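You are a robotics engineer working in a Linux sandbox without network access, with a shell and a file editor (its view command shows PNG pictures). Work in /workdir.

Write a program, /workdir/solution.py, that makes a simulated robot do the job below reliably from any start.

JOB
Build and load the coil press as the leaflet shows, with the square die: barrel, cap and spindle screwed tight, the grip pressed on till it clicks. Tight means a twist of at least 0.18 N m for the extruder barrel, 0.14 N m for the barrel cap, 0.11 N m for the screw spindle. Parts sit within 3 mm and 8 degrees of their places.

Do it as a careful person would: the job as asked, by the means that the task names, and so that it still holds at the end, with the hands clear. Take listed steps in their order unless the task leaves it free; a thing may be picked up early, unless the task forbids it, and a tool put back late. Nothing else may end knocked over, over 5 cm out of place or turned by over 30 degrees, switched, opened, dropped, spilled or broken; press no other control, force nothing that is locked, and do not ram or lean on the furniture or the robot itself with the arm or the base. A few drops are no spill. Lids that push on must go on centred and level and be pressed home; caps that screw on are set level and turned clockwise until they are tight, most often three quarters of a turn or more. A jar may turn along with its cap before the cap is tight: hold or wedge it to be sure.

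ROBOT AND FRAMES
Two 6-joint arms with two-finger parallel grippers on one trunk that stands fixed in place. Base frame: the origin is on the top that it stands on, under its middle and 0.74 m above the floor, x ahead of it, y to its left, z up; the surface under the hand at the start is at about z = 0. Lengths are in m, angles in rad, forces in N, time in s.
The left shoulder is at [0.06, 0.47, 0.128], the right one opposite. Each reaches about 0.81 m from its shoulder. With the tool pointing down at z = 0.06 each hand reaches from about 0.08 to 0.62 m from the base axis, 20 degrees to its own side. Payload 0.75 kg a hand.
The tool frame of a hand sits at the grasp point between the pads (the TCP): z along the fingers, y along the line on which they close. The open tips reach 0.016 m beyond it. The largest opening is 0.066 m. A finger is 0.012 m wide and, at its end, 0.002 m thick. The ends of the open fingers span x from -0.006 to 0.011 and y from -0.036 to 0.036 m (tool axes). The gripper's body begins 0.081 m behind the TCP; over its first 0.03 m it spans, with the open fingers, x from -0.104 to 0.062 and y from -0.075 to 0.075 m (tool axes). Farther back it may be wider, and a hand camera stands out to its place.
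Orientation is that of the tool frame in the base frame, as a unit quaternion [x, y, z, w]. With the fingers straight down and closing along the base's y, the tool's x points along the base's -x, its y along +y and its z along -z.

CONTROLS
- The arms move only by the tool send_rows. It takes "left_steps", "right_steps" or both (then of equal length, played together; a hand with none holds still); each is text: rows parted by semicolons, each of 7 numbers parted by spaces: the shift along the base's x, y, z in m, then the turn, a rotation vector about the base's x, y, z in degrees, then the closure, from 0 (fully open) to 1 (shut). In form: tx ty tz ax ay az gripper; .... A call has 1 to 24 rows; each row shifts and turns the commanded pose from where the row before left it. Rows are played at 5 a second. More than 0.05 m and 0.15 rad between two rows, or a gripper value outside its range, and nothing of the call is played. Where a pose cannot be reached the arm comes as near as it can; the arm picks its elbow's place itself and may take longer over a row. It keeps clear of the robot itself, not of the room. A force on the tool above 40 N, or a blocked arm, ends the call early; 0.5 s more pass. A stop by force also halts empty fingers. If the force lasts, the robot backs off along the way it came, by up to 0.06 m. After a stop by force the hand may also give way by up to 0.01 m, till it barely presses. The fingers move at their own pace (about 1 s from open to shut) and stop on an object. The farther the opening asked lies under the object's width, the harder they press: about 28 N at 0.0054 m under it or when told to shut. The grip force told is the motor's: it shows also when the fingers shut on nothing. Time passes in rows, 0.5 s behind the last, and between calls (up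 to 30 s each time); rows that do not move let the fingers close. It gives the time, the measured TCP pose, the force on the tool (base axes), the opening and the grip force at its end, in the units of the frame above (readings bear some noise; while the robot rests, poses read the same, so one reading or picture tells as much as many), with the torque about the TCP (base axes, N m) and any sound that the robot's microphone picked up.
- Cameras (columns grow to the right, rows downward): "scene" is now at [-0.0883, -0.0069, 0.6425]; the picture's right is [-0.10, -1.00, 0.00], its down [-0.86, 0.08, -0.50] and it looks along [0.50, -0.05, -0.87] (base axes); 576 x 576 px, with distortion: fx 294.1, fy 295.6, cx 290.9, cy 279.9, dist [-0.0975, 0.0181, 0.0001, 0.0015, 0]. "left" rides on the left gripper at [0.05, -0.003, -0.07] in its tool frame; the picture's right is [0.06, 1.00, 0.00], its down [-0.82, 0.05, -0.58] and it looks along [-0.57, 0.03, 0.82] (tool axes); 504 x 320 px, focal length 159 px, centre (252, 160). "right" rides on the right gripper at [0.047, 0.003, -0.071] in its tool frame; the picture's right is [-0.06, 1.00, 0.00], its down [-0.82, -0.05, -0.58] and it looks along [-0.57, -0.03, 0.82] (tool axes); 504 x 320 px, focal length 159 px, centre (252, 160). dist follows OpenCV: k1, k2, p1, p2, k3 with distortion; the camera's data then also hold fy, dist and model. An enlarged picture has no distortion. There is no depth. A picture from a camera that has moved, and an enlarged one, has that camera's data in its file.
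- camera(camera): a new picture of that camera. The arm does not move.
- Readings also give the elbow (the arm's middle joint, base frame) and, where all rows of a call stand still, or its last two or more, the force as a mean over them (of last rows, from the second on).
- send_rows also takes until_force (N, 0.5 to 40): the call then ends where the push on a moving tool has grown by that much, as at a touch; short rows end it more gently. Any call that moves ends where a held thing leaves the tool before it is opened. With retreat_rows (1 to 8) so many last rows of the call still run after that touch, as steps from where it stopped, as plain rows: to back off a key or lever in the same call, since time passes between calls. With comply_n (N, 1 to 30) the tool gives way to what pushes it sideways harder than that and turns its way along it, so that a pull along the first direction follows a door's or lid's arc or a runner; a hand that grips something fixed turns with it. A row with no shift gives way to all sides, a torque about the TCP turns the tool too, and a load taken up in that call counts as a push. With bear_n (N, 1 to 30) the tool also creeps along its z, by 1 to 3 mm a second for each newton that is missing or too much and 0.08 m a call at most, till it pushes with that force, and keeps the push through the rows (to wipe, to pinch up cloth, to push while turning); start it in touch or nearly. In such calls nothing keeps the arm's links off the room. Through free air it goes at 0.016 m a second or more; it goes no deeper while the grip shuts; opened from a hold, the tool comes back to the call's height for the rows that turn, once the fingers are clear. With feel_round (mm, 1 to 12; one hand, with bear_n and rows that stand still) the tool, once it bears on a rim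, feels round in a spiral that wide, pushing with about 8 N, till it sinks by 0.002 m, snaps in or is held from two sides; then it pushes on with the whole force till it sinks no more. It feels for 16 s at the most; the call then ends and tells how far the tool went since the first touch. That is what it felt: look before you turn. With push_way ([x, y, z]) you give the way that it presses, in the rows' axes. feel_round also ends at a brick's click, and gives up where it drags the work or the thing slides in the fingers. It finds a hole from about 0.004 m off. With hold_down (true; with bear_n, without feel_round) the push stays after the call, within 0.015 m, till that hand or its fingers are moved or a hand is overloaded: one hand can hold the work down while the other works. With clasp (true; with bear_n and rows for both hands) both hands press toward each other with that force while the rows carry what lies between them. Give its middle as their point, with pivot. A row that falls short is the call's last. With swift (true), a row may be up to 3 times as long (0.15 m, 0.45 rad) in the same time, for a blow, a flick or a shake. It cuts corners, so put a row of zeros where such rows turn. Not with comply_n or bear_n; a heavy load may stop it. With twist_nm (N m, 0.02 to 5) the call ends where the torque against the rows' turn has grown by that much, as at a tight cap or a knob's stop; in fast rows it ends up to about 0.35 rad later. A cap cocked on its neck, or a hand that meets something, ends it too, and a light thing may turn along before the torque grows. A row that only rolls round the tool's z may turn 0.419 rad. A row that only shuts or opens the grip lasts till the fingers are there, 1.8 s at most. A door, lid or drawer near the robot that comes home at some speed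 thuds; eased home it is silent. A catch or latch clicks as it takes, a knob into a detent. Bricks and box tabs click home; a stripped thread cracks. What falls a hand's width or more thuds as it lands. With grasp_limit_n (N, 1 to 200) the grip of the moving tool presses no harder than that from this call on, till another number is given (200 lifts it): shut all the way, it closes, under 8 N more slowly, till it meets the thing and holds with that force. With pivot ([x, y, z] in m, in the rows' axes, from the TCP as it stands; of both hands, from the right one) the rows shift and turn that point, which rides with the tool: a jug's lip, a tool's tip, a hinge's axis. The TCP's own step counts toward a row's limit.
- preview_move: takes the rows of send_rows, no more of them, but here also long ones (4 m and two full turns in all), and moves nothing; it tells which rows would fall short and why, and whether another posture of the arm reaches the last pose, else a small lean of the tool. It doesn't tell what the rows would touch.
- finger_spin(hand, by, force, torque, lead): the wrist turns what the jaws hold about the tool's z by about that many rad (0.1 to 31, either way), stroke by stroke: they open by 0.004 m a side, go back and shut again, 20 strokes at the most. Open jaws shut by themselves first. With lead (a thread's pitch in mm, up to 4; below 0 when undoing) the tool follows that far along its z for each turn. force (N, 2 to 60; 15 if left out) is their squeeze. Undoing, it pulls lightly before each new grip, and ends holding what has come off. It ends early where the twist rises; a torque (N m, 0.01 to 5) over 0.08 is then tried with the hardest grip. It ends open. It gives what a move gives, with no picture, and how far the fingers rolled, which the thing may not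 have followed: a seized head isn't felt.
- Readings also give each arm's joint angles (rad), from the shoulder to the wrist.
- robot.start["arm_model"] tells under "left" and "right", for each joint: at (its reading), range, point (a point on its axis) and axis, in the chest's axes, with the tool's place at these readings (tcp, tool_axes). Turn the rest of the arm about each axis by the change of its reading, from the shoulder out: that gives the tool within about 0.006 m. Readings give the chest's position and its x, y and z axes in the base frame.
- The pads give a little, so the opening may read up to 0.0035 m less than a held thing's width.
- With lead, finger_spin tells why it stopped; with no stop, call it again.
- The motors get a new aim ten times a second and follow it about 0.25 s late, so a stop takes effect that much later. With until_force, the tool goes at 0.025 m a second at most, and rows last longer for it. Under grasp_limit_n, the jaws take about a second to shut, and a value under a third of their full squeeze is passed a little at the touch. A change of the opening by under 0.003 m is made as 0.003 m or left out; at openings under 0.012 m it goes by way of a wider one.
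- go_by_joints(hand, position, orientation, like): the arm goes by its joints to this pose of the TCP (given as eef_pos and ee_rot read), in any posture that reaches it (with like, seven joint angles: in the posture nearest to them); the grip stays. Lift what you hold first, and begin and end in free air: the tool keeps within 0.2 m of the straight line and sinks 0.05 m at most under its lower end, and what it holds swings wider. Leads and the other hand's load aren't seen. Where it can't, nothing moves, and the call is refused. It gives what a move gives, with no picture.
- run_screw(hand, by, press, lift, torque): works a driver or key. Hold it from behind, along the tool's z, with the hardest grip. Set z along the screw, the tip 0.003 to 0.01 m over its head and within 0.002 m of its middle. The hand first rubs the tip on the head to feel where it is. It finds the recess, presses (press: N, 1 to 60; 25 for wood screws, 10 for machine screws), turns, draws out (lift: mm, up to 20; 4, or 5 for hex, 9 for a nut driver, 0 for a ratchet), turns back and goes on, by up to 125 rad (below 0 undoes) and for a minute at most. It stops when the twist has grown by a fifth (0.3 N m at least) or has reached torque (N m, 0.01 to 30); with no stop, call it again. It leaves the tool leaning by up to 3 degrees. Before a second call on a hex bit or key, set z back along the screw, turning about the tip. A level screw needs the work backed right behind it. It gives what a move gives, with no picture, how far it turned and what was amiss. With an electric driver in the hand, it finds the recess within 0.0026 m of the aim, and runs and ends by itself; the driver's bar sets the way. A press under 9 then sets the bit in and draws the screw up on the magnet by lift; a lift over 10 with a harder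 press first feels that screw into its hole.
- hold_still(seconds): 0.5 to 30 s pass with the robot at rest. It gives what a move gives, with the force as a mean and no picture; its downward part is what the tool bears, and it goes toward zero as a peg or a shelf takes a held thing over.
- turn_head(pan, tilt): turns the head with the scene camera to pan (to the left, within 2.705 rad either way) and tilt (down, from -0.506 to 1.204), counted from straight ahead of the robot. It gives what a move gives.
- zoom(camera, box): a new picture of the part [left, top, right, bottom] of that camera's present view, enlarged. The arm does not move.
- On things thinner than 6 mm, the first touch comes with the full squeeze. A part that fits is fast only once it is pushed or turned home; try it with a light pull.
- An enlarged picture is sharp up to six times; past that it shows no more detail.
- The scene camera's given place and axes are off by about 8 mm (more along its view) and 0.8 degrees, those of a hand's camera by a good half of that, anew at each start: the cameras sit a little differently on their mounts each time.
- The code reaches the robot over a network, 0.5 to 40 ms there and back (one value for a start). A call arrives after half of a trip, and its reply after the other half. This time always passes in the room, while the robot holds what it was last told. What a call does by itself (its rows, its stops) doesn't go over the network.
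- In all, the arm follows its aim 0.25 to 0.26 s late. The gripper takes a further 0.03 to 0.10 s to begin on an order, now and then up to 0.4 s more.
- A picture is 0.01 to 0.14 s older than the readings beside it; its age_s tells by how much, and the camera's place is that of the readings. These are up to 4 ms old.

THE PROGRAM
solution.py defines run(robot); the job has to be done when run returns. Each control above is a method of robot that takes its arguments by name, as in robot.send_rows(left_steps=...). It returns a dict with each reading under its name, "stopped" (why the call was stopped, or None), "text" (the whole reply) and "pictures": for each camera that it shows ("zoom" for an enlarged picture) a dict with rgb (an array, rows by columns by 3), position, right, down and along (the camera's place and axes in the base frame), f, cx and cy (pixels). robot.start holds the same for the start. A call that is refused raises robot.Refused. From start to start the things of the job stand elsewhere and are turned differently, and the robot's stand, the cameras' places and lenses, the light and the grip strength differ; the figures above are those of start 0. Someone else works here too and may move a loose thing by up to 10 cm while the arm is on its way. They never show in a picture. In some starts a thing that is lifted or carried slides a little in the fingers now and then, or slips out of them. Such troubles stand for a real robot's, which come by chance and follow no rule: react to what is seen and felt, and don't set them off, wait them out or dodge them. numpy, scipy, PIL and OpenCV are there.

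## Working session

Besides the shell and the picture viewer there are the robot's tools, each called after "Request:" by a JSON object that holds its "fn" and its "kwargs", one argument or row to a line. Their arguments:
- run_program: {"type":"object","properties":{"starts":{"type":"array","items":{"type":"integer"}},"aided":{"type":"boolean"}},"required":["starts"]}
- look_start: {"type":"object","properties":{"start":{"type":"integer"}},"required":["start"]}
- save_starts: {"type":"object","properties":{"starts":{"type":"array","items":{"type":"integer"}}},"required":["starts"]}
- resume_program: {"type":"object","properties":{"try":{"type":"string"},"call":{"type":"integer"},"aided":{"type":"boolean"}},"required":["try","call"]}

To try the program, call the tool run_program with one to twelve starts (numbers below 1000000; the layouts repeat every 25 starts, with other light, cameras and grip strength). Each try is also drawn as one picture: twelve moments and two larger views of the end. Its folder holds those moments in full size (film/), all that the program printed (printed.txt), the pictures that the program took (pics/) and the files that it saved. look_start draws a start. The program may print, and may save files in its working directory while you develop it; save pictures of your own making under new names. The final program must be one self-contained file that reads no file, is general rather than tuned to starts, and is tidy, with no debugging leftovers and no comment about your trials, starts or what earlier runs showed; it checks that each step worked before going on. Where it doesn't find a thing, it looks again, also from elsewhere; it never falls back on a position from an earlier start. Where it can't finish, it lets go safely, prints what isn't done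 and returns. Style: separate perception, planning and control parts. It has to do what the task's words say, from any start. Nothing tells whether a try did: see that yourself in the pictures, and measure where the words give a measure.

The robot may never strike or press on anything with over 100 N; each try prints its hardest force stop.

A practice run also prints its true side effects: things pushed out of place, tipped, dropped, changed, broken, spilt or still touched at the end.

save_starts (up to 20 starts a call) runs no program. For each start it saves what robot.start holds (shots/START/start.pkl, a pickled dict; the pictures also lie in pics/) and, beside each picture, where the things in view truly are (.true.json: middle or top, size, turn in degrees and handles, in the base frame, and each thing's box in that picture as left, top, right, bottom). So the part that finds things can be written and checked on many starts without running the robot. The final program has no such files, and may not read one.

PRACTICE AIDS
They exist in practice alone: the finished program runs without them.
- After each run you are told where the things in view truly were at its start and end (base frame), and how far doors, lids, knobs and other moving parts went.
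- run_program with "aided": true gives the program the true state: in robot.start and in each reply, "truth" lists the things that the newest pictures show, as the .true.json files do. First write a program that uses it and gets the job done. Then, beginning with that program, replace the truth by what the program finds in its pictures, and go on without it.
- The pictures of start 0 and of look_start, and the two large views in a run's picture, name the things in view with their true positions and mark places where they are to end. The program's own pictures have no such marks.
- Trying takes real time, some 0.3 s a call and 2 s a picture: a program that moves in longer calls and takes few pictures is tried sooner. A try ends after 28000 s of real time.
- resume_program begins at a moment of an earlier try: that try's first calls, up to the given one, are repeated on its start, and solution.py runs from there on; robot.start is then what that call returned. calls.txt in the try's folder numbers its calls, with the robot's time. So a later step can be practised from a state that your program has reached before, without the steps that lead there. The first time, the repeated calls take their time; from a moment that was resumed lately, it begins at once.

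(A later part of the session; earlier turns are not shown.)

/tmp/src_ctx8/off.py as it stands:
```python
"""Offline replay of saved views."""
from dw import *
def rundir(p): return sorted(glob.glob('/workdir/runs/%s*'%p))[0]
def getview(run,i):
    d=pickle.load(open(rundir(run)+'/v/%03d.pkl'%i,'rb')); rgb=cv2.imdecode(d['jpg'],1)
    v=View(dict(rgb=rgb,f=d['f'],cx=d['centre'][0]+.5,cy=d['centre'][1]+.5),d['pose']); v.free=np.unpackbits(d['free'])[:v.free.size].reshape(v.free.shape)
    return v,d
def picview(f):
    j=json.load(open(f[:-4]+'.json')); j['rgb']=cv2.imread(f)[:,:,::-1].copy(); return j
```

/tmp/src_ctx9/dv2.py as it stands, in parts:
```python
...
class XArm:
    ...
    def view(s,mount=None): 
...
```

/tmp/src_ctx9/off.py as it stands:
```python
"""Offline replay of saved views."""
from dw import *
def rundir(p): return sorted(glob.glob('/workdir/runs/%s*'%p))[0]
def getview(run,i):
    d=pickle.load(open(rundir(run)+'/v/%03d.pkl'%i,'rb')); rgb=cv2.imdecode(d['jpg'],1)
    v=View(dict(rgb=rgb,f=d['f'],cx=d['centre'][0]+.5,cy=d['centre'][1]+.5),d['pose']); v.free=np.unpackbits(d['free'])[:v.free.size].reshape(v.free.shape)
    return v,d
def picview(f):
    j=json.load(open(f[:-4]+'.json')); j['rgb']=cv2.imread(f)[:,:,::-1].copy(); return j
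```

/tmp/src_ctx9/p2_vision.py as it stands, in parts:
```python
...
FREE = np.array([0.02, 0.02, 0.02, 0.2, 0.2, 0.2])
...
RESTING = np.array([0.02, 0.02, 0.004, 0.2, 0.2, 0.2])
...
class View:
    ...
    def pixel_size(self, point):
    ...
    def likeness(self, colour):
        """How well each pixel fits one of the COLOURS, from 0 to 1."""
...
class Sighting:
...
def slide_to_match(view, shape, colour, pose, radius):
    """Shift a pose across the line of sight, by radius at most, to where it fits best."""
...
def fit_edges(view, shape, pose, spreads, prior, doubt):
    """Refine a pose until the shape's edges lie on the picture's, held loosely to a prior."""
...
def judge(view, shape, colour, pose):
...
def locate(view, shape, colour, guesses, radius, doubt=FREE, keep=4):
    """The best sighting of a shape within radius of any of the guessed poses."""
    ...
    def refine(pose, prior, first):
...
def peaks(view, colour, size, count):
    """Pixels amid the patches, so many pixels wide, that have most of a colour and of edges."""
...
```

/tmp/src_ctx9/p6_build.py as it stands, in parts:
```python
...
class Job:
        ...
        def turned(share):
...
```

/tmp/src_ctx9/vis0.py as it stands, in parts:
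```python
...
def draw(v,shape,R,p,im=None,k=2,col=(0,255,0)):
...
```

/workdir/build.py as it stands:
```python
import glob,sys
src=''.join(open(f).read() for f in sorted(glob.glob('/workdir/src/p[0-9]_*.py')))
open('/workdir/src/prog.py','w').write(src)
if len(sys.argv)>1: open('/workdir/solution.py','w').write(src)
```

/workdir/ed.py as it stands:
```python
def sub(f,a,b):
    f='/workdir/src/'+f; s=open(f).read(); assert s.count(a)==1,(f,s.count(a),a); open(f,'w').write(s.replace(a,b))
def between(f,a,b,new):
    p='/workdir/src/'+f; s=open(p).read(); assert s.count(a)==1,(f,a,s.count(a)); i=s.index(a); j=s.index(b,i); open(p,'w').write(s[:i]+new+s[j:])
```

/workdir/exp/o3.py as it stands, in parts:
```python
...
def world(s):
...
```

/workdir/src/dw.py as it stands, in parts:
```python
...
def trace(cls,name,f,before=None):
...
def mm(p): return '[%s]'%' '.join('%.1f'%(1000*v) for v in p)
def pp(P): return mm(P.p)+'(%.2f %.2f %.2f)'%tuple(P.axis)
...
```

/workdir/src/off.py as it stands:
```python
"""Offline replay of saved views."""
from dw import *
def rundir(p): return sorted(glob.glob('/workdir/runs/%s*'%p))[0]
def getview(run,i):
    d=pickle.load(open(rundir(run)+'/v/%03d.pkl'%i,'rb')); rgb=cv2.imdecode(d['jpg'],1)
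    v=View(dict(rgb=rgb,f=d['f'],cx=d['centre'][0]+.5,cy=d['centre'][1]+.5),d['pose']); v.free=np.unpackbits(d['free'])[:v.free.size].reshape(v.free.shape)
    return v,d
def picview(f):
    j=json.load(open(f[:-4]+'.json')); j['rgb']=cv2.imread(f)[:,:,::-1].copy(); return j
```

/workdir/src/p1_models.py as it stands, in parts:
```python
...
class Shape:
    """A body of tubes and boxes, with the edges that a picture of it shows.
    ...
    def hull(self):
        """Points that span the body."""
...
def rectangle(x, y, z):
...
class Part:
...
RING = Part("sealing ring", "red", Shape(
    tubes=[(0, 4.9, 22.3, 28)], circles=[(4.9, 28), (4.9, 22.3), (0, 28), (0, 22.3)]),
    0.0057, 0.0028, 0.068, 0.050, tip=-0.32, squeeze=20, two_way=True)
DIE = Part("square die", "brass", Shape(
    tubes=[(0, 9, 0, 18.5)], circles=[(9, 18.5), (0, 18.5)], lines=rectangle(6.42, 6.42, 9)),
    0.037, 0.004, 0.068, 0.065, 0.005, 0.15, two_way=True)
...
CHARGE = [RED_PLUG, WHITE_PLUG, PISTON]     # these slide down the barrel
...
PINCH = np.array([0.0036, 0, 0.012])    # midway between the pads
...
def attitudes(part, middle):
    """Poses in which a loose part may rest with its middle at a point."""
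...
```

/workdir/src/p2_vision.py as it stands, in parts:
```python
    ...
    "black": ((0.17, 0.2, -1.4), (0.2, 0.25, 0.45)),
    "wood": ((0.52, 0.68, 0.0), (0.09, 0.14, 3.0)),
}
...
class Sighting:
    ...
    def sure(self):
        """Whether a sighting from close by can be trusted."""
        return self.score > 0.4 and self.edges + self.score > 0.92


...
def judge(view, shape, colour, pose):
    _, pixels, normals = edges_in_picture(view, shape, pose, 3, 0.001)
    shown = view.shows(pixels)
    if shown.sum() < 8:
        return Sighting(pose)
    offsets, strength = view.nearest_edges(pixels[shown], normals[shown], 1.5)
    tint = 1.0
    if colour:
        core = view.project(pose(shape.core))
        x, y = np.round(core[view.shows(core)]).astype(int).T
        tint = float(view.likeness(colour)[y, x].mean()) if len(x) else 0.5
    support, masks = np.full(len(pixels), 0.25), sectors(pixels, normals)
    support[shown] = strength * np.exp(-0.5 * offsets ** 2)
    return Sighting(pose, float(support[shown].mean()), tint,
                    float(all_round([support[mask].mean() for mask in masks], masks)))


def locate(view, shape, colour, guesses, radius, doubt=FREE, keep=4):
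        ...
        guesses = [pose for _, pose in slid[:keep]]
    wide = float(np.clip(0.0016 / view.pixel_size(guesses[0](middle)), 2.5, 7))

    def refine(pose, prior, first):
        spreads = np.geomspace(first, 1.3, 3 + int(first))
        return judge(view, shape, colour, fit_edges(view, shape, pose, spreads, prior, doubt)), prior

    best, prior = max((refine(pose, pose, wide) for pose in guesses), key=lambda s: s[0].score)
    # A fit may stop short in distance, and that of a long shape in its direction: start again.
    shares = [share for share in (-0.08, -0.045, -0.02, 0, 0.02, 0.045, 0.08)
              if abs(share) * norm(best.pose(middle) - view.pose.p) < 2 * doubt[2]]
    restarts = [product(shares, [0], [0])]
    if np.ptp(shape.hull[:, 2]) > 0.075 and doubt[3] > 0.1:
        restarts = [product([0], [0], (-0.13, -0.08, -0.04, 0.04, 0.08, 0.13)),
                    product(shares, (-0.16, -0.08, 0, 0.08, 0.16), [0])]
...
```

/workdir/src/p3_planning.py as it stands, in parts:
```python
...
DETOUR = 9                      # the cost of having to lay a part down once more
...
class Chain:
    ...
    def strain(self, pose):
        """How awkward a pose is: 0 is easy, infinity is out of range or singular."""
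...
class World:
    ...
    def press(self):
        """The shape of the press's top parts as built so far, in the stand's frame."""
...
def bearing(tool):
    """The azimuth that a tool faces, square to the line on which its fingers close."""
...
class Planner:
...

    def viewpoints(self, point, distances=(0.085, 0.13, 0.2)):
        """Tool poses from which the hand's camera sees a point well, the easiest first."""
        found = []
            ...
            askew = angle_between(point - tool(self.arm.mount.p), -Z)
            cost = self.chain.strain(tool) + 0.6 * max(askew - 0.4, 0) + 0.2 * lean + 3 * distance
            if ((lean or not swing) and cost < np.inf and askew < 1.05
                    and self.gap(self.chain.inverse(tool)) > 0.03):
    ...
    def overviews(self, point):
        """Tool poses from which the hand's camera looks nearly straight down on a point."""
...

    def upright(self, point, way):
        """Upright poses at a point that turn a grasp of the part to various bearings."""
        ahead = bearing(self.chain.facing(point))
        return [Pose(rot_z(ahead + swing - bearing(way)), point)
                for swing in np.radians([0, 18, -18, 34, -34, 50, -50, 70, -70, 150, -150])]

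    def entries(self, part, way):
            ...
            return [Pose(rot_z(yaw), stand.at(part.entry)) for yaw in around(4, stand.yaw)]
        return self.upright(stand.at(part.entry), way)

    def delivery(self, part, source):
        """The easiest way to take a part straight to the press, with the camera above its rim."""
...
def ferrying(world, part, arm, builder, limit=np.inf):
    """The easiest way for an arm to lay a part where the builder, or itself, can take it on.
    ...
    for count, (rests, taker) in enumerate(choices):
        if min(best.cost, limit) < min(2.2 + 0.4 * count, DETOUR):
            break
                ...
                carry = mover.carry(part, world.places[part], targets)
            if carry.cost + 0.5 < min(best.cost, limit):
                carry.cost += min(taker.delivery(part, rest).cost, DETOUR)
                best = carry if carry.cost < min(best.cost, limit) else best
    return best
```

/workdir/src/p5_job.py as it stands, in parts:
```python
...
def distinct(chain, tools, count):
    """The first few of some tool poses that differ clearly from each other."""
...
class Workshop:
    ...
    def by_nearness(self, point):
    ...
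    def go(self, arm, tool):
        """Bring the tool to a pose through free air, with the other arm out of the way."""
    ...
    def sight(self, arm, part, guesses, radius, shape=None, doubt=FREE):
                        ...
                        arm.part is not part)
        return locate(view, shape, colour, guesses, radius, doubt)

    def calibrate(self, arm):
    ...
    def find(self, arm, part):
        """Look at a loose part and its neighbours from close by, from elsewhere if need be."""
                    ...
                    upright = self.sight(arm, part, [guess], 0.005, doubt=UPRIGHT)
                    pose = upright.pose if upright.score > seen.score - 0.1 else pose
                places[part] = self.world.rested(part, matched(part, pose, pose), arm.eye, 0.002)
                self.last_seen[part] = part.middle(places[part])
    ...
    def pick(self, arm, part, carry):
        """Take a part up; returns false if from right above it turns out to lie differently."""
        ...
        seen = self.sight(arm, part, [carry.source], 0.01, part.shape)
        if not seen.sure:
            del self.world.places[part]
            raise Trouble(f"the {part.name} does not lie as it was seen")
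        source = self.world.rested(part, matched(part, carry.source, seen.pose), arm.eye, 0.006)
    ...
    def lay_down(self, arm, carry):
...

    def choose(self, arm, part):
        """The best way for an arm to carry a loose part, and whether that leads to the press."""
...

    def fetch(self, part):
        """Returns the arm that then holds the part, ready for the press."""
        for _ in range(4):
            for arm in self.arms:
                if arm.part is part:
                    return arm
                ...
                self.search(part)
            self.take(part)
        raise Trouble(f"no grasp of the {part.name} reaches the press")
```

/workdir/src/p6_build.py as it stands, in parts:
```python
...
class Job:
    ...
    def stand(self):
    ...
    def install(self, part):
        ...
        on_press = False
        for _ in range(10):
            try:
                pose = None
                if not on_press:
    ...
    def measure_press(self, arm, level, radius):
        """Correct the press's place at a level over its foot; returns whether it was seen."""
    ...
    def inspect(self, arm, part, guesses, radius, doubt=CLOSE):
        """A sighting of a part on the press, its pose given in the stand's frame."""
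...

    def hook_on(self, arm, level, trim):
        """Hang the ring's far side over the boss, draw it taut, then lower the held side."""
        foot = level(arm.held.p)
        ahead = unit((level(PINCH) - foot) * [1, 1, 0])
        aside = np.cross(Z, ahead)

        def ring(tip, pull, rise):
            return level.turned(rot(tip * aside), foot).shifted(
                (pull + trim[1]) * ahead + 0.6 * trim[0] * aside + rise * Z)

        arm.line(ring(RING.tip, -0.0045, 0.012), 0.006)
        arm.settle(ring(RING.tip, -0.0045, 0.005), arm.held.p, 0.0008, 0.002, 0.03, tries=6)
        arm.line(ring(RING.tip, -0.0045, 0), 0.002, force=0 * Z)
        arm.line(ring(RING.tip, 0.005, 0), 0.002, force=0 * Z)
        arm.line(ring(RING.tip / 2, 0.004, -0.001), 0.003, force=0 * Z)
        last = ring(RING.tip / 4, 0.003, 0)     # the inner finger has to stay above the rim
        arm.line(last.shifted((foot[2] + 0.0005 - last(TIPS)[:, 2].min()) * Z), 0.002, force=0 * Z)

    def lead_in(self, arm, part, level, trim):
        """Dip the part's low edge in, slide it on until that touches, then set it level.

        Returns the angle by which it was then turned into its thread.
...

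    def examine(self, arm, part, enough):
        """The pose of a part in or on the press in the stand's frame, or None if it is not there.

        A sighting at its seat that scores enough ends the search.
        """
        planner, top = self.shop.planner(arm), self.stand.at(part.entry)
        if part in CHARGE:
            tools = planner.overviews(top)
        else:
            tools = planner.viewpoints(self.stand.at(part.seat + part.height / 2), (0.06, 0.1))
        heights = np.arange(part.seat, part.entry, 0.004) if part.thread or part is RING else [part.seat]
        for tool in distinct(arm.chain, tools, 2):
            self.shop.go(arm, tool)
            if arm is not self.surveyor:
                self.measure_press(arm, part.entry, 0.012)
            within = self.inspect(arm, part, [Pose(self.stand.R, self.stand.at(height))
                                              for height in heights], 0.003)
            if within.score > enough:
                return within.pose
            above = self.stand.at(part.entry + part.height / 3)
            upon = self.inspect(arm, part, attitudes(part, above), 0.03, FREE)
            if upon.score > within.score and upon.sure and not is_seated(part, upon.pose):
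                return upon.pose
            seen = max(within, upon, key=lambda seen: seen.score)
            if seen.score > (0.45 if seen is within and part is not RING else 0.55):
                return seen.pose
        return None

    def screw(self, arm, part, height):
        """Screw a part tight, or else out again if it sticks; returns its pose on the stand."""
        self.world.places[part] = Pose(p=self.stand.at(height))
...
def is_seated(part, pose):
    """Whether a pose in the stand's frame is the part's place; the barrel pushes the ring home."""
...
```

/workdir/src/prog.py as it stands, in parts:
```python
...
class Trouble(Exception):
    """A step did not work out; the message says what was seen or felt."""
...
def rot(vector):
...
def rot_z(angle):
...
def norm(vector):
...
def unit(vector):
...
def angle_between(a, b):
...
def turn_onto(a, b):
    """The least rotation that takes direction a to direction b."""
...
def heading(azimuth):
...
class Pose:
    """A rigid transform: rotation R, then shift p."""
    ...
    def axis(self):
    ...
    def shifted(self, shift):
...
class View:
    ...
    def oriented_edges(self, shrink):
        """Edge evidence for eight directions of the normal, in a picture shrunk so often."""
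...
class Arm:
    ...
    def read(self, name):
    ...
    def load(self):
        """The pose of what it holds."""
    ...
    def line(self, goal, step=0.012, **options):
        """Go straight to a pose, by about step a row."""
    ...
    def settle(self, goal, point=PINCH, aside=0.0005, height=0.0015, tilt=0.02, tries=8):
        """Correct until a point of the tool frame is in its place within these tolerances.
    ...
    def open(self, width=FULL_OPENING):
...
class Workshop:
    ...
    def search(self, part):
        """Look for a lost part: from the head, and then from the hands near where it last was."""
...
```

```bash
cd /workdir && rm -rf /tmp/src_ctx10 && cp -r src /tmp/src_ctx10 && cat > /tmp/e.py <<'E'
from ed import *
# vision
sub('p2_vision.py','''    "wood": ((0.52''','''    "glint": ((0.08, 0.14, -0.3), (0.05, 0.08, 0.55)),      # of the lamp, on a black face
    "wood": ((0.52''')
sub('p2_vision.py','''        tint = float(view.likeness(colour)[y, x].mean()) if len(x) else 0.5
''','''        looks = [view.likeness(look)[y, x] for look in [colour] + ["glint"] * (colour == "black")]
        tint = float(np.max(looks, axis=0).mean()) if len(x) else 0.5
''')
sub('p2_vision.py','return self.score > 0.4 and self.edges + self.score > 0.92','return self.score > 0.34 and self.edges + self.score > 0.92')
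sub('p2_vision.py','''    # A fit may stop short in distance, and that of a long shape in its direction: start again.
''','''    long = np.ptp(shape.hull[:, 2]) > 0.075 and doubt[3] > 0.1
    if long and len(guesses) > 1 and abs(best.pose.axis[2]) < 0.5:      # it may lie end for end
        turns = [rot_z(np.pi) @ rot(tilt * unit(np.cross(best.pose.axis, Z))) for tilt in (0, 0.15, -0.15)]
        _, other = max((slide_to_match(view, shape, colour, best.pose.turned(turn, best.pose(middle)), 0.015)
                        for turn in turns), key=lambda match: match[0])
        best, prior = max((best, prior), refine(other, other, wide), key=lambda s: s[0].score)
    # A fit may stop short in distance, and that of a long shape in its direction: start again.
''')
sub('p2_vision.py','''    if np.ptp(shape.hull[:, 2]) > 0.075 and doubt[3] > 0.1:
        restarts''','''    if long:
        restarts''')
sub('p1_models.py','''DIE = Part("square die", "brass", Shape(
    tubes=[(0, 9, 0, 18.5)], circles=[(9, 18.5), (0, 18.5)], lines=rectangle(6.42, 6.42, 9)),''','''SQUARE_HOLE = Shape(tubes=[(0, 9, 0, 18.5)], lines=rectangle(6.42, 6.42, 9))
DIE = Part("square die", "brass", Shape(
    tubes=[(0, 9, 0, 18.5)], circles=[(9, 18.5), (0, 18.5)], lines=rectangle(6.42, 6.42, 9)),''')
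sub('p1_models.py','0.0057, 0.0028, 0.068','0.0057, 0.0015, 0.068')
sub('p5_job.py','''        return locate(view, shape, colour, guesses, radius, doubt)
''','''        seen = locate(view, shape, colour, guesses, radius, doubt)
        if part is DIE and arm.part is not DIE:     # only its hole tells it from the empty boss
            seen.all_round *= min(judge(view, SQUARE_HOLE, None, seen.pose).edges / 0.65, 1)
        return seen
''')
sub('p5_job.py','''                    pose = upright.pose if upright.score > seen.score - 0.1 else pose
''','''                    if upright.edges > seen.edges - (0.1 if seen.edges > 0.65 else 0.2):
                        pose = upright.pose
''')
sub('p5_job.py','''        if not seen.sure:
            del self.world.places[part]
''','''        agrees = norm(part.middle(seen.pose) - part.middle(carry.source)) < 0.005
        if not (seen.sure or agrees and seen.edges > 0.4):
            del self.world.places[part]
''')
# ferrying
between('p5_job.py','    def choose(self','''    def fetch(self''','''    def choose(self, arm, part, easy):
        """The best way for an arm to carry a loose part, and whether that leads to the press."""
        direct = self.planner(arm).delivery(part, self.world.places[part])
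        if direct.cost > easy:
            staged = ferrying(self.world, part, arm, self.builder, direct.cost + 0.5)
            if staged.cost < np.inf:
                return staged, False
        return direct, True

    def take(self, part, easy):
        """Take a loose part in a grasp that brings it to the press, or lay it where that can be done.

        A way to the press that costs no more than easy is taken at once.
        """
        source = self.world.places[part]
        costs = {arm: self.planner(arm).delivery(part, source).cost for arm in self.arms}
        arms = [arm for arm in self.by_nearness(source.p)
                if self.planner(arm).viewpoints(part.middle(source))]
        for arm in sorted(arms, key=lambda arm: min(costs[arm], easy)):
            self.find(arm, part)
            for _ in range(2):
                carry, direct = self.choose(arm, part, easy)
                if carry.cost == np.inf:
                    break
                if self.pick(arm, part, carry):
                    return None if direct else self.lay_down(arm, carry)
        self.cloths.shape.give += 0.008
        if not arms:
            self.refuted.append((part, part.middle(self.world.places.pop(part))))
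        raise Trouble(f"no hand can take the {part.name} as it lies")

''')
sub('p5_job.py','''        for _ in range(4):
            for arm in self.arms:
                if arm.part is part:''','''        for moves in range(5):
            for arm in self.arms:
                if arm.part is part:''')
sub('p5_job.py','self.take(part)\n','self.take(part, 2.1 + 0.6 * moves ** 2)\n')
sub('p3_planning.py','''            if carry.cost + 0.5 < min(best.cost, limit):
                carry.cost += min(taker.delivery(part, rest).cost, DETOUR)
''','''            if carry.cost + 0.5 < min(best.cost, limit):
                carry.cost = max(carry.cost, 1.2) + min(taker.delivery(part, rest).cost, DETOUR)
''')
sub('p3_planning.py','if min(best.cost, limit) < min(2.2 + 0.4 * count, DETOUR):','if min(best.cost, limit) < min(2.4 + 0.4 * count, DETOUR):')
# viewpoints, ring entries
sub('p3_planning.py','''distances=(0.085, 0.13, 0.2)):
        """Tool poses from which the hand's camera sees a point well, the easiest first."""''','''distances=(0.085, 0.13, 0.2), slant=0.0):
        """Tool poses from which the hand's camera sees a point well, the easiest first.

        slant is the angle from the vertical that the line of sight should have at least.
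        """''')
sub('p3_planning.py','''            cost = self.chain.strain(tool) + 0.6 * max(askew - 0.4, 0) + 0.2 * lean + 3 * distance
''','''            cost = (self.chain.strain(tool) + 0.6 * max(askew - 0.4, 5 * (slant - askew), 0)
                    + 0.2 * lean + 3 * distance)
''')
sub('p3_planning.py','''    def upright(self, point, way):
''','''    def upright(self, point, way, swings=(0, 18, -18, 34, -34, 50, -50, 70, -70, 150, -150)):
''')
sub('p3_planning.py','''        return [Pose(rot_z(ahead + swing - bearing(way)), point)
                for swing in np.radians([0, 18, -18, 34, -34, 50, -50, 70, -70, 150, -150])]''','''        return [Pose(rot_z(ahead + swing - bearing(way)), point) for swing in np.radians(swings)]''')
sub('p3_planning.py','''        return self.upright(stand.at(part.entry), way)
''','''        if part is RING:    # it is drawn taut across the arm, where that is soft
            return self.upright(stand.at(part.entry), way, (0, 15, -15, 30, -30))
        return self.upright(stand.at(part.entry), way)
''')
between('p6_build.py','    def hook_on(self','    def lead_in(self','''    def hook_on(self, arm, level, trim):
        """Hang the ring's far side over the boss, draw it taut, then lower the held side."""
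        foot, bore = level(arm.held.p), 2 * RING.shape.tubes[0, 2]
        ahead = unit((level(PINCH) - foot) * [1, 1, 0])
        aside, far = np.cross(Z, ahead), foot - bore / 2 * ahead
        hook = level.inv(far)

        def ring(tip, pull, depth):
            return level.turned(rot(tip * aside), far).shifted(
                (pull + trim[1]) * ahead + 0.6 * trim[0] * aside - depth * Z)

        arm.line(ring(RING.tip, -0.0035, -0.006), 0.006)
        arm.settle(ring(RING.tip, -0.0035, -0.002), hook, 0.0008, 0.002, 0.03, tries=5)
        arm.settle(ring(RING.tip, -0.0035, 0.0035), hook, 0.0012, 0.0012, 0.04, tries=4)
        arm.line(ring(RING.tip, 0.005, 0.004), 0.002, force=0 * Z)
        for share, pull in ((0.5, 0.004), (1, 0.003)):      # the inner finger stays above the rim
            depth = max(far[2] - arm.pose(hook)[2], 0.0035)
            tip = RING.tip + share * (-min((depth + 0.0005) / bore, 0.13) - RING.tip)
            arm.line(ring(tip, pull, min(depth, 0.0055)), 0.003, force=0 * Z)

''')
between('p6_build.py','    def examine(self','    def screw(self','''    def examine(self, arm, part, enough):
        """The pose of a part in or on the press in the stand's frame, or None if it is not there.

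        A sighting at its seat that scores enough ends the search; any other has to be clearer.
        """
        planner, middle = self.shop.planner(arm), self.stand.at(part.seat + part.height / 2)
        if part in CHARGE:
            tools = planner.overviews(self.stand.at(part.entry))
        else:
            tools = planner.viewpoints(middle, (0.06, 0.1), 0.7 * (part is DIE))
        heights = np.arange(part.seat, part.entry, 0.004) if part.thread or part is RING else [part.seat]
        doubtful = Sighting(None)
        for tool in distinct(arm.chain, tools, 2):
            self.shop.go(arm, tool)
            if arm is not self.surveyor:
                self.measure_press(arm, part.entry, 0.012)
            within = self.inspect(arm, part, [Pose(self.stand.R, self.stand.at(height))
                                              for height in heights], 0.003)
            if within.score > enough and (part.thread or is_seated(part, within.pose)):
                return within.pose
            above = self.stand.at(part.entry + part.height / 3)
            upon = self.inspect(arm, part, attitudes(part, above), 0.03, FREE)
            seen = max(within, upon, key=lambda seen: seen.score)
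            if seen.score > 0.6:
                return seen.pose
            if seen.score > doubtful.score and (seen.score > 0.45 if seen is within else seen.sure):
                doubtful = seen
        return doubtful.pose

''')
sub('p6_build.py','''        for _ in range(10):
            try:
                pose = None''','''        for _ in range(15):
            try:
                pose = None''')
E
PYTHONPATH=. python /tmp/e.py && ./mk.sh && cat > /tmp/v.py <<'E'
import sys; sys.path.insert(0,'/workdir/src')
from off import *
for run,i in [('167',57),('167',59),('167',62),('167',125),('182',115),('182',117),('194',101)]:
    v,D=getview('053_start'+run,i); p=D['part']; t=time.time()
    r=locate(v,p.shape,p.colour,D['guesses'],D['radius'])
    print(run,i,p.name,pp(r.pose),'e%.2f c%.2f s%.2f'%(r.edges,r.colour,r.score),'%.1fs'%(time.time()-t))
E
python /tmp/v.py
```

```text
167 57 extruder barrel [382.2 -349.3 65.1](0.17 0.98 0.05) e0.44 c0.97 s0.39 1.1s
167 59 extruder barrel [389.7 -353.9 52.8](0.06 0.99 -0.09) e0.44 c0.99 s0.41 1.1s
167 62 extruder barrel [427.4 -346.1 23.9](-0.96 0.22 0.15) e0.55 c0.94 s0.51 1.1s
167 125 screw spindle [480.1 200.7 25.8](0.15 0.99 0.05) e0.47 c0.99 s0.48 1.8s
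182 115 black hand grip [418.8 272.5 14.9](-0.00 0.36 0.93) e0.92 c0.92 s0.87 0.2s
182 117 black hand grip [418.6 272.7 15.3](-0.00 0.36 0.93) e0.93 c0.95 s0.89 0.2s
194 101 black hand grip [428.5 1.8 31.3](-0.03 -0.42 0.91) e0.51 c0.89 s0.49 0.2s
```

```bash
cd /workdir && cat > /tmp/v.py <<'E'
import sys; sys.path.insert(0,'/workdir/src')
from off import *
ims=[]
for run,i in [('167',57),('167',59),('167',62),('167',61)]:
    v,D=getview('053_start'+run,i); p=D['part']; t=time.time()
    print('guess mid',mm(p.middle(D['guesses'][0])), 'eye',mm(v.pose.p))
    m=np.array([.387,-.337,.032])
    G=[Pose(turn_onto(Z,a),m-a*.0475) for a in [unit(heading(x)+r*Z) for x in np.radians([-11,-5,-17]) for r in (0,.08,-.08)]]
    r=locate(v,p.shape,p.colour,G,.015,keep=9)
    print(run,i,p.name,pp(r.pose),mm(p.middle(r.pose)),'e%.2f c%.2f s%.2f'%(r.edges,r.colour,r.score),'%.1fs'%(time.time()-t))
    sl=sorted((slide_to_match(v,p.shape,p.colour,g,.03) for g in D['guesses']),key=lambda m:-m[0])
    print([('%.2f'%s,int(np.degrees(np.arctan2(*P.axis[1::-1])))) for s,P in sl[:10]], '%.2f'%slide_to_match(v,p.shape,p.colour,r.pose,.03)[0])
    ims.append(draw(v,p.shape,r.pose,k=320/v.rgb.shape[0]))
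cv2.imwrite('view/a.png',np.vstack([np.hstack(ims[:2]),np.hstack(ims[2:])]))
E
python /tmp/v.py
```

```text
guess mid [384.4 -336.2 33.6] eye [354.6 -343.0 186.6]
167 57 extruder barrel [334.4 -327.1 19.4](0.98 -0.19 -0.04) [381.0 -336.2 17.5] e0.68 c0.91 s0.60 1.0s
[('0.37', -15), ('0.30', 165), ('0.28', 90), ('0.27', 75), ('0.25', 180), ('0.25', 0), ('0.23', 15), ('0.23', 59), ('0.22', 44), ('0.22', 0)] 0.45
guess mid [384.2 -336.3 33.5] eye [350.4 -339.0 184.2]
167 59 extruder barrel [335.1 -327.1 18.3](0.98 -0.19 -0.03) [381.7 -336.4 16.8] e0.69 c0.90 s0.60 1.1s
[('0.34', -15), ('0.28', 165), ('0.28', 90), ('0.26', 180), ('0.26', 75), ('0.24', 0), ('0.23', -30), ('0.23', 15), ('0.22', 59), ('0.22', 150)] 0.45
guess mid [384.4 -336.5 33.2] eye [360.6 -317.9 184.8]
167 62 extruder barrel [338.2 -326.5 32.1](0.98 -0.21 -0.02) [384.7 -336.3 31.1] e0.68 c0.92 s0.63 1.1s
[('0.36', -15), ('0.29', 165), ('0.28', -90), ('0.27', 180), ('0.25', -30), ('0.24', -105), ('0.23', 150), ('0.23', 135), ('0.23', 180), ('0.22', 0)] 0.50
guess mid [384.4 -336.5 33.2] eye [353.2 -340.7 180.5]
167 61 extruder barrel [334.8 -327.2 19.4](0.98 -0.19 -0.04) [381.3 -336.3 17.7] e0.69 c0.91 s0.61 1.0s
[('0.36', -15), ('0.29', 165), ('0.28', 90), ('0.26', 75), ('0.25', 180), ('0.24', 0), ('0.24', 44), ('0.24', 15), ('0.23', -30), ('0.23', 0)] 0.46
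```

View /workdir/view/a.png

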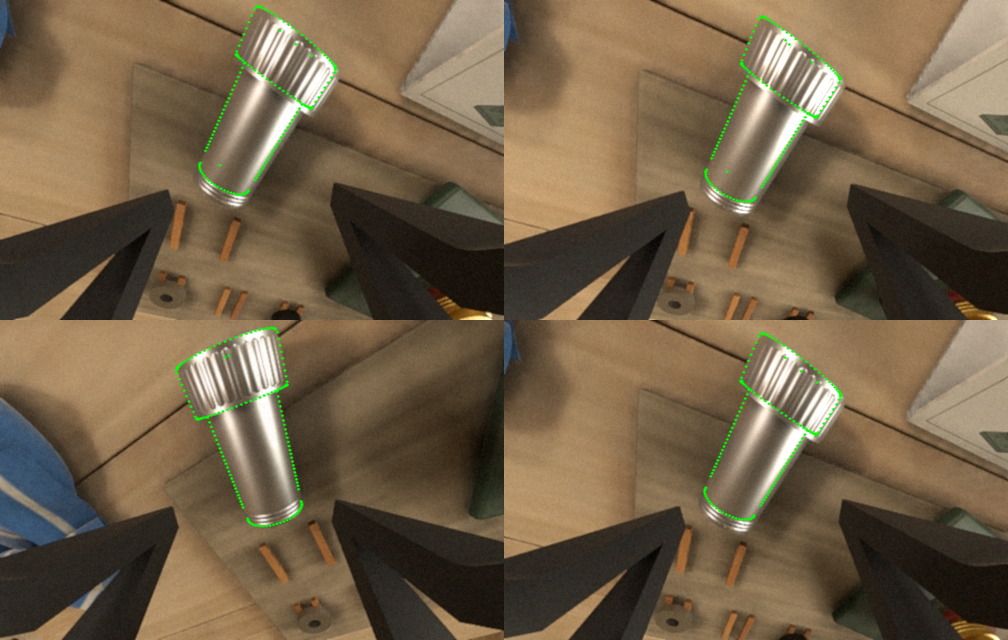

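```bash
cd /workdir && cat > exp/o11.py <<'E'
import sys; sys.path.insert(0,'/workdir/src')
from off import *
import re,prog
part=eval(sys.argv[1]); cases=[]
for d in sorted(glob.glob('/workdir/runs/05[0-3]*')):
    T=open(d+'/trace.txt').read().split('\n'); n=0
    for l in T:
        m=re.search(r' c(\d+) . '+part.name[-12:]+r' \[(.*?)\].*mid-stand \[(.*?)\] TRUE mid-stand \[(.*?)\]',l)
        if m and n<int(sys.argv[2]):
            D=pickle.load(open(d+'/v/%03d.pkl'%int(m[1]),'rb'))
            if D['radius']==.03 and D['shape'].screen is None:
                e=(np.array(m[4].split(),float)-np.array(m[3].split(),float))/1000
                true=part.middle(D['result'].pose)+e
                if norm((true-part.middle(D['guesses'][0]))[:2])<.03: cases.append((d.split('/')[-1],int(m[1]),true)); n+=1
out=[]
for run,i,true in cases:
    v,D=getview(run,i); G=attitudes(part,part.middle(D['guesses'][0])); row=[]
    for doubt in (FREE,RESTING):
        r=locate(v,part.shape,part.colour,G,.03,doubt); e=1000*(part.middle(r.pose)-true)
        row.append((r,e))
    a,b=row; ang=angle_between(a[0].pose.axis,b[0].pose.axis); ang=min(ang,np.pi-ang) if part.two_way else ang
    out.append([a[0].score,b[0].score,abs(a[1][2]),abs(b[1][2])])
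    if ang>.1 or norm(a[1]-b[1])>4 or min(a[0].score,b[0].score)<.45: print(run[-3:],i,'ang %.2f'%ang,*['| s%.2f %s t%.2f'%(r.score,np.round(e).astype(int),r.pose.axis[2]) for r,e in row])
print(part.name,len(out),np.round(np.mean(out,0),2))
E
export OMP_NUM_THREADS=1; (python exp/o11.py BARREL 3 > /tmp/b.txt; python exp/o11.py GRIP 2 >> /tmp/b.txt) & python exp/o11.py SPINDLE 3; wait; cat /tmp/b.txt
```

```text
126 124 ang 0.27 | s0.45 [  5  16 -14] t-0.28 | s0.38 [ 5  3 -1] t-0.22
133 85 ang 0.03 | s0.57 [  0   2 -26] t0.17 | s0.53 [-3 -1 -8] t0.20
151 97 ang 0.18 | s0.39 [ 13 -21 -22] t0.08 | s0.38 [ 8 -9 -7] t0.26
151 98 ang 2.78 | s0.43 [ 14  -5 -33] t-0.04 | s0.57 [ 2 -2 -3] t0.39
152 94 ang 0.01 | s0.59 [-6  4 -6] t0.26 | s0.60 [-6  3  0] t0.28
164 112 ang 0.13 | s0.57 [  6   3 -16] t0.06 | s0.44 [8 4 6] t0.09
164 121 ang 0.03 | s0.51 [  0   6 -14] t0.15 | s0.52 [-3  4  2] t0.17
165 98 ang 0.12 | s0.60 [ 22  -5 -35] t0.00 | s0.56 [15 -2 -9] t0.12
165 100 ang 0.10 | s0.59 [ 17  -3 -16] t-0.00 | s0.56 [ 16  -2 -10] t0.09
167 125 ang 0.18 | s0.48 [12 10  3] t0.05 | s0.59 [ 7  0 -1] t0.22
190 128 ang 0.10 | s0.54 [  5  -7 -28] t0.02 | s0.54 [-1 -4 -5] t0.12
194 83 ang 0.11 | s0.52 [  6  -5 -18] t0.04 | s0.50 [-1  2  1] t0.14
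screw spindle 34 [0.57 0.57 7.83 2.55]
125 49 ang 0.28 | s0.44 [ 2 -3  3] t0.01 | s0.39 [ 0 -3  6] t-0.23
167 57 ang 0.19 | s0.40 [ 3 36 36] t0.06 | s0.38 [ 6 33 19] t-0.00
167 59 ang 0.00 | s0.41 [ 5 31 17] t-0.09 | s0.41 [ 5 31 17] t-0.10
167 61 ang 0.00 | s0.41 [ 6 32 16] t-0.02 | s0.41 [ 6 32 16] t-0.02
177 37 ang 0.00 | s0.44 [5 9 9] t-0.22 | s0.44 [4 9 9] t-0.22
179 39 ang 2.78 | s0.77 [ 3 -3  1] t-0.08 | s0.43 [ 3 -3  1] t-0.26
194 28 ang 0.14 | s0.34 [-29  -3 -19] t-0.03 | s0.33 [-30  -6 -13] t-0.16
extruder barrel 34 [0.65 0.64 4.79 4.17]
126 137 ang 0.69 | s0.66 [0 6 7] t1.00 | s0.65 [ 2  5 10] t0.80
126 142 ang 0.05 | s0.61 [-3  3 14] t1.00 | s0.59 [-1  4  8] t1.00
133 106 ang 0.12 | s0.59 [ 1 -2 10] t0.99 | s0.56 [0 2 4] t1.00
177 110 ang 1.05 | s0.71 [-1  1  3] t0.92 | s0.61 [1 7 4] t0.78
184 104 ang 0.45 | s0.62 [-2  2 18] t1.00 | s0.46 [3 3 4] t0.94
194 101 ang 0.07 | s0.53 [ 1  3 16] t0.93 | s0.37 [0 6 9] t0.91
197 108 ang 0.39 | s0.55 [ 0  1 12] t1.00 | s0.43 [-1  5 -1] t0.94
black hand grip 22 [0.68 0.65 7.14 5.01]
```

```bash
cd /workdir && cat > /tmp/e.py <<'E'
from ed import *
between('p2_vision.py','def locate(','def peaks(','''def locate(view, shape, colour, guesses, radius, doubt=FREE, keep=4):
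    """The best sighting of a shape within radius of any of the guessed poses."""
    middle = shape.hull.mean(0)
    if radius > 0:
        slid = sorted((slide_to_match(view, shape, colour, guess, radius) for guess in guesses),
                      key=lambda match: -match[0])
        guesses = [pose for _, pose in slid[:keep]]
    wide = float(np.clip(0.0016 / view.pixel_size(guesses[0](middle)), 2.5, 7))
    long = np.ptp(shape.hull[:, 2]) > 0.075 and doubt[3] > 0.1

    def refine(pose, prior, first):
        spreads = np.geomspace(first, 1.3, 3 + int(first))
        return judge(view, shape, colour, fit_edges(view, shape, pose, spreads, prior, doubt))

    def polish(best, prior):
        """A fit may stop short in distance, and that of a long shape in its direction: start again."""
        shares = [share for share in (-0.08, -0.045, -0.02, 0, 0.02, 0.045, 0.08)
                  if abs(share) * norm(best.pose(middle) - view.pose.p) < 2 * doubt[2]]
        restarts = [product(shares, [0], [0])]
        if long:
            restarts = [product([0], [0], (-0.13, -0.08, -0.04, 0.04, 0.08, 0.13)),
                        product(shares, (-0.16, -0.08, 0, 0.08, 0.16), [0])]
        for changes in restarts:
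            first, centre = best.pose, best.pose(middle)
            sight = centre - view.pose.p
            for share, tilt, roll in changes:
                turn = rot(tilt * unit(np.cross(first.axis, sight)) + roll * unit(sight))
                start = first.turned(turn, centre).shifted(share * sight)
                if radius > 0 or doubt is RESTING:
                    _, start = slide_to_match(view, shape, None, start, 0.005)
                best = max(best, refine(start, prior, max(wide / 2, 2)), key=lambda seen: seen.score)
        return best

    fits = [max(((refine(pose, pose, wide), pose) for pose in guesses), key=lambda fit: fit[0].score)]
    if long and radius > 0.01:      # glints on steel may lead a good guess's first fit astray
        fits += [(Sighting(pose), pose) for pose in guesses[:2]]
    return max((polish(*fit) for fit in fits), key=lambda seen: seen.score)


''')
E
PYTHONPATH=. python /tmp/e.py && python build.py; export OMP_NUM_THREADS=1; (time python exp/o11.py BARREL 3) > /tmp/b.txt 2>&1 & python exp/o11.py SPINDLE 3; wait; cat /tmp/b.txt
```

```text
126 124 ang 0.12 | s0.55 [  3  12 -11] t-0.02 | s0.51 [0 3 0] t0.10
133 85 ang 0.03 | s0.57 [  0   2 -26] t0.17 | s0.53 [-3 -1 -9] t0.19
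151 97 ang 0.00 | s0.43 [  7 -11 -15] t0.16 | s0.43 [  7 -10 -13] t0.16
164 112 ang 0.19 | s0.59 [  3   2 -16] t0.22 | s0.54 [ 0  2 -2] t0.03
164 121 ang 0.02 | s0.52 [  2   6 -18] t0.18 | s0.52 [-3  4  2] t0.17
165 98 ang 0.12 | s0.60 [ 22  -5 -35] t0.00 | s0.56 [15 -2 -9] t0.12
165 100 ang 0.10 | s0.59 [ 17  -3 -17] t-0.00 | s0.56 [ 16  -2 -10] t0.09
167 125 ang 0.05 | s0.47 [  8   5 -13] t0.26 | s0.45 [8 3 3] t0.22
190 128 ang 0.10 | s0.54 [  5  -7 -28] t0.02 | s0.54 [-1 -4 -5] t0.12
194 83 ang 0.11 | s0.52 [  6  -5 -17] t0.04 | s0.50 [-1  2  1] t0.14
screw spindle 34 [0.58 0.58 6.89 2.66]
167 59 ang 0.07 | s0.43 [-5  4 -5] t0.05 | s0.49 [-6  3 -2] t0.12
167 61 ang 0.07 | s0.45 [ -9   2 -12] t0.15 | s0.54 [-6  3 -3] t0.08
177 37 ang 0.04 | s0.44 [5 9 9] t-0.22 | s0.45 [6 8 6] t-0.26
extruder barrel 34 [0.68 0.68 2.71 2.29]

real	2m37.126s
user	2m34.431s
sys	0m0.251s
```

```bash
cd /workdir && cat > /tmp/v.py <<'E'
import sys; sys.path.insert(0,'/workdir/src')
from off import *
ims=[]
for run,i in [('053_start167',59),('053_start177',37),('053_start167',125),('051_start151',97),('053_start167',58),('053_start167',60)]:
    v,D=getview(run,i); p=D['part']; t=time.time()
    r=locate(v,p.shape,p.colour,attitudes(p,p.middle(D['guesses'][0])),.03,RESTING)
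    print(run,i,p.name,pp(r.pose),mm(p.middle(r.pose)),'e%.2f c%.2f s%.2f'%(r.edges,r.colour,r.score),'%.1fs'%(time.time()-t))
    ims.append(draw(v,p.shape,r.pose,k=320/v.rgb.shape[0]))
cv2.imwrite('view/a.png',np.vstack([np.hstack(ims[:3]),np.hstack(ims[3:])]))
E
python /tmp/v.py
```

```text
053_start167 59 extruder barrel [427.6 -344.2 23.5](-0.97 0.19 0.12) [381.3 -335.0 29.0] e0.56 c0.95 s0.49 2.0s
053_start177 37 extruder barrel [430.0 -190.6 54.7](0.51 -0.82 -0.26) [454.3 -229.4 42.3] e0.50 c0.91 s0.45 1.9s
053_start167 125 screw spindle [486.1 269.6 19.5](-0.11 -0.97 0.22) [481.8 231.8 27.9] e0.47 c0.99 s0.45 3.2s
051_start151 97 screw spindle [635.7 292.1 0.8](0.14 -0.98 0.16) [641.1 254.0 6.9] e0.43 c0.99 s0.43 3.1s
053_start167 58 extruder barrel [450.1 -334.7 52.3](-0.97 0.20 -0.17) [404.2 -325.2 44.5] e0.35 c0.98 s0.31 2.1s
053_start167 60 extruder barrel [337.7 -328.2 33.2](0.98 -0.20 -0.02) [384.2 -337.8 32.2] e0.79 c0.90 s0.72 1.9s
```

View /workdir/view/a.png

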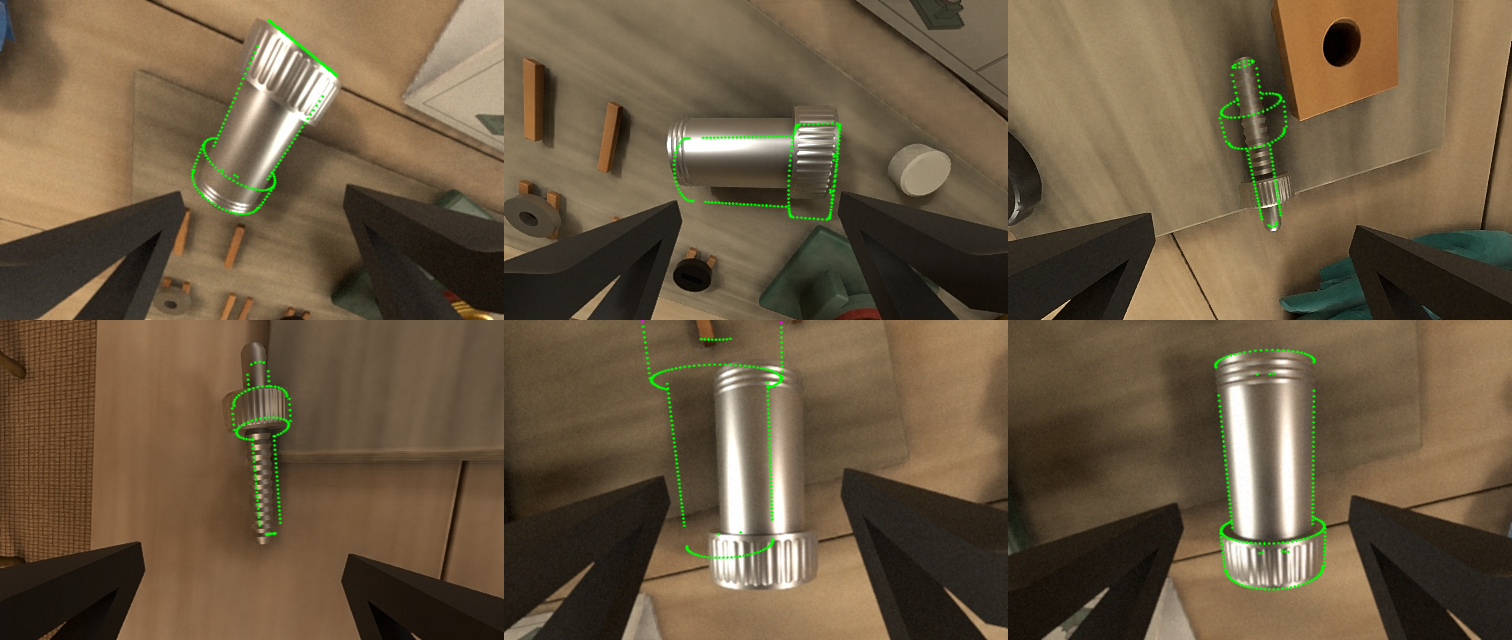

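```bash
cd /workdir && cat > /tmp/v.py <<'E'
import sys; sys.path.insert(0,'/workdir/src')
from off import *
ims=[]
for run,i,m,a in [('053_start167',59,(.3845,-.3368,.0322),(.98,-.2,-.02)),('053_start177',37,(.451,-.238,.036),(.53,-.84,-.08)),('053_start167',125,(.478,.228,.024),(.11,.99,.14))]:
    v,D=getview(run,i); p=D['part']; t=time.time()
    a=unit(np.array(a)); G=Pose(turn_onto(Z,a),np.array(m)-a*p.height/2)
    s,P=slide_to_match(v,p.shape,p.colour,G,.012); print(run,i,'px %.2f'%(1000*v.pixel_size(P.p)),'slide %.2f'%s,mm(p.middle(P)),'judge %.2f'%judge(v,p.shape,p.colour,P).score)
    ims.append(draw(v,p.shape,P,k=320/v.rgb.shape[0]))
    for first in (1.3,2,3.5):
        Q=fit_edges(v,p.shape,P,np.geomspace(first,1.3,3+int(first)),P,RESTING); r=judge(v,p.shape,p.colour,Q); print('  ',first,pp(Q),mm(p.middle(Q)),'e%.2f s%.2f'%(r.edges,r.score))
    sl=sorted((slide_to_match(v,p.shape,p.colour,g,.03) for g in attitudes(p,p.middle(D['guesses'][0]))),key=lambda m:-m[0])
    print([('%.2f'%s,int(np.degrees(np.arctan2(*P.axis[1::-1]))),mm(p.middle(P))) for s,P in sl[:4]])
    e=np.max(v.oriented_edges(2),axis=0); ims.append(cv2.cvtColor(cv2.resize((np.clip(e,0,1)*255).astype(np.uint8),(504,320)),cv2.COLOR_GRAY2BGR))
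cv2.imwrite('view/a.png',np.vstack([np.hstack(ims[::2]),np.hstack(ims[1::2])]))
E
python /tmp/v.py
```

```text
053_start167 59 px 0.52 slide 0.50 [383.6 -335.8 31.9] judge 0.49
   1.3 [337.2 -326.4 32.0](0.98 -0.19 -0.03) [383.7 -335.6 30.7] e0.67 s0.58
   2 [337.2 -326.4 31.7](0.98 -0.19 -0.02) [383.8 -335.6 30.6] e0.67 s0.58
   3.5 [337.2 -326.4 31.7](0.98 -0.19 -0.02) [383.8 -335.6 30.6] e0.67 s0.57
[('0.34', -15, '[386.7 -317.4 39.5]'), ('0.28', 165, '[384.5 -335.6 33.8]'), ('0.28', 90, '[392.6 -303.9 46.6]'), ('0.26', 180, '[381.2 -323.0 34.6]')]
053_start177 37 px 0.63 slide 0.43 [446.5 -235.2 34.1] judge 0.36
   1.3 [423.9 -194.4 40.2](0.49 -0.86 -0.12) [447.1 -235.4 34.5] e0.71 s0.65
   2 [424.0 -194.4 40.3](0.49 -0.87 -0.12) [447.1 -235.5 34.6] e0.71 s0.64
   3.5 [424.0 -194.4 40.3](0.49 -0.87 -0.12) [447.1 -235.5 34.6] e0.71 s0.64
[('0.31', 119, '[451.7 -227.9 50.6]'), ('0.29', -59, '[451.6 -230.0 49.9]'), ('0.26', -75, '[449.0 -227.9 48.9]'), ('0.24', 135, '[456.5 -251.4 45.8]')]
053_start167 125 px 0.43 slide 0.33 [483.7 229.5 26.2] judge 0.36
   1.3 [479.5 190.9 24.6](0.12 0.99 0.02) [484.2 229.6 25.5] e0.43 s0.46
   2 [479.5 190.9 24.5](0.12 0.99 0.02) [484.2 229.6 25.4] e0.43 s0.45
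   3.5 [479.6 190.6 18.4](0.10 0.97 0.22) [483.7 228.5 26.8] e0.52 s0.53
[('0.37', -105, '[477.6 236.8 28.1]'), ('0.35', -90, '[483.6 235.6 28.7]'), ('0.34', 105, '[482.6 229.8 24.7]'), ('0.34', 105, '[479.6 245.5 34.3]')]
```

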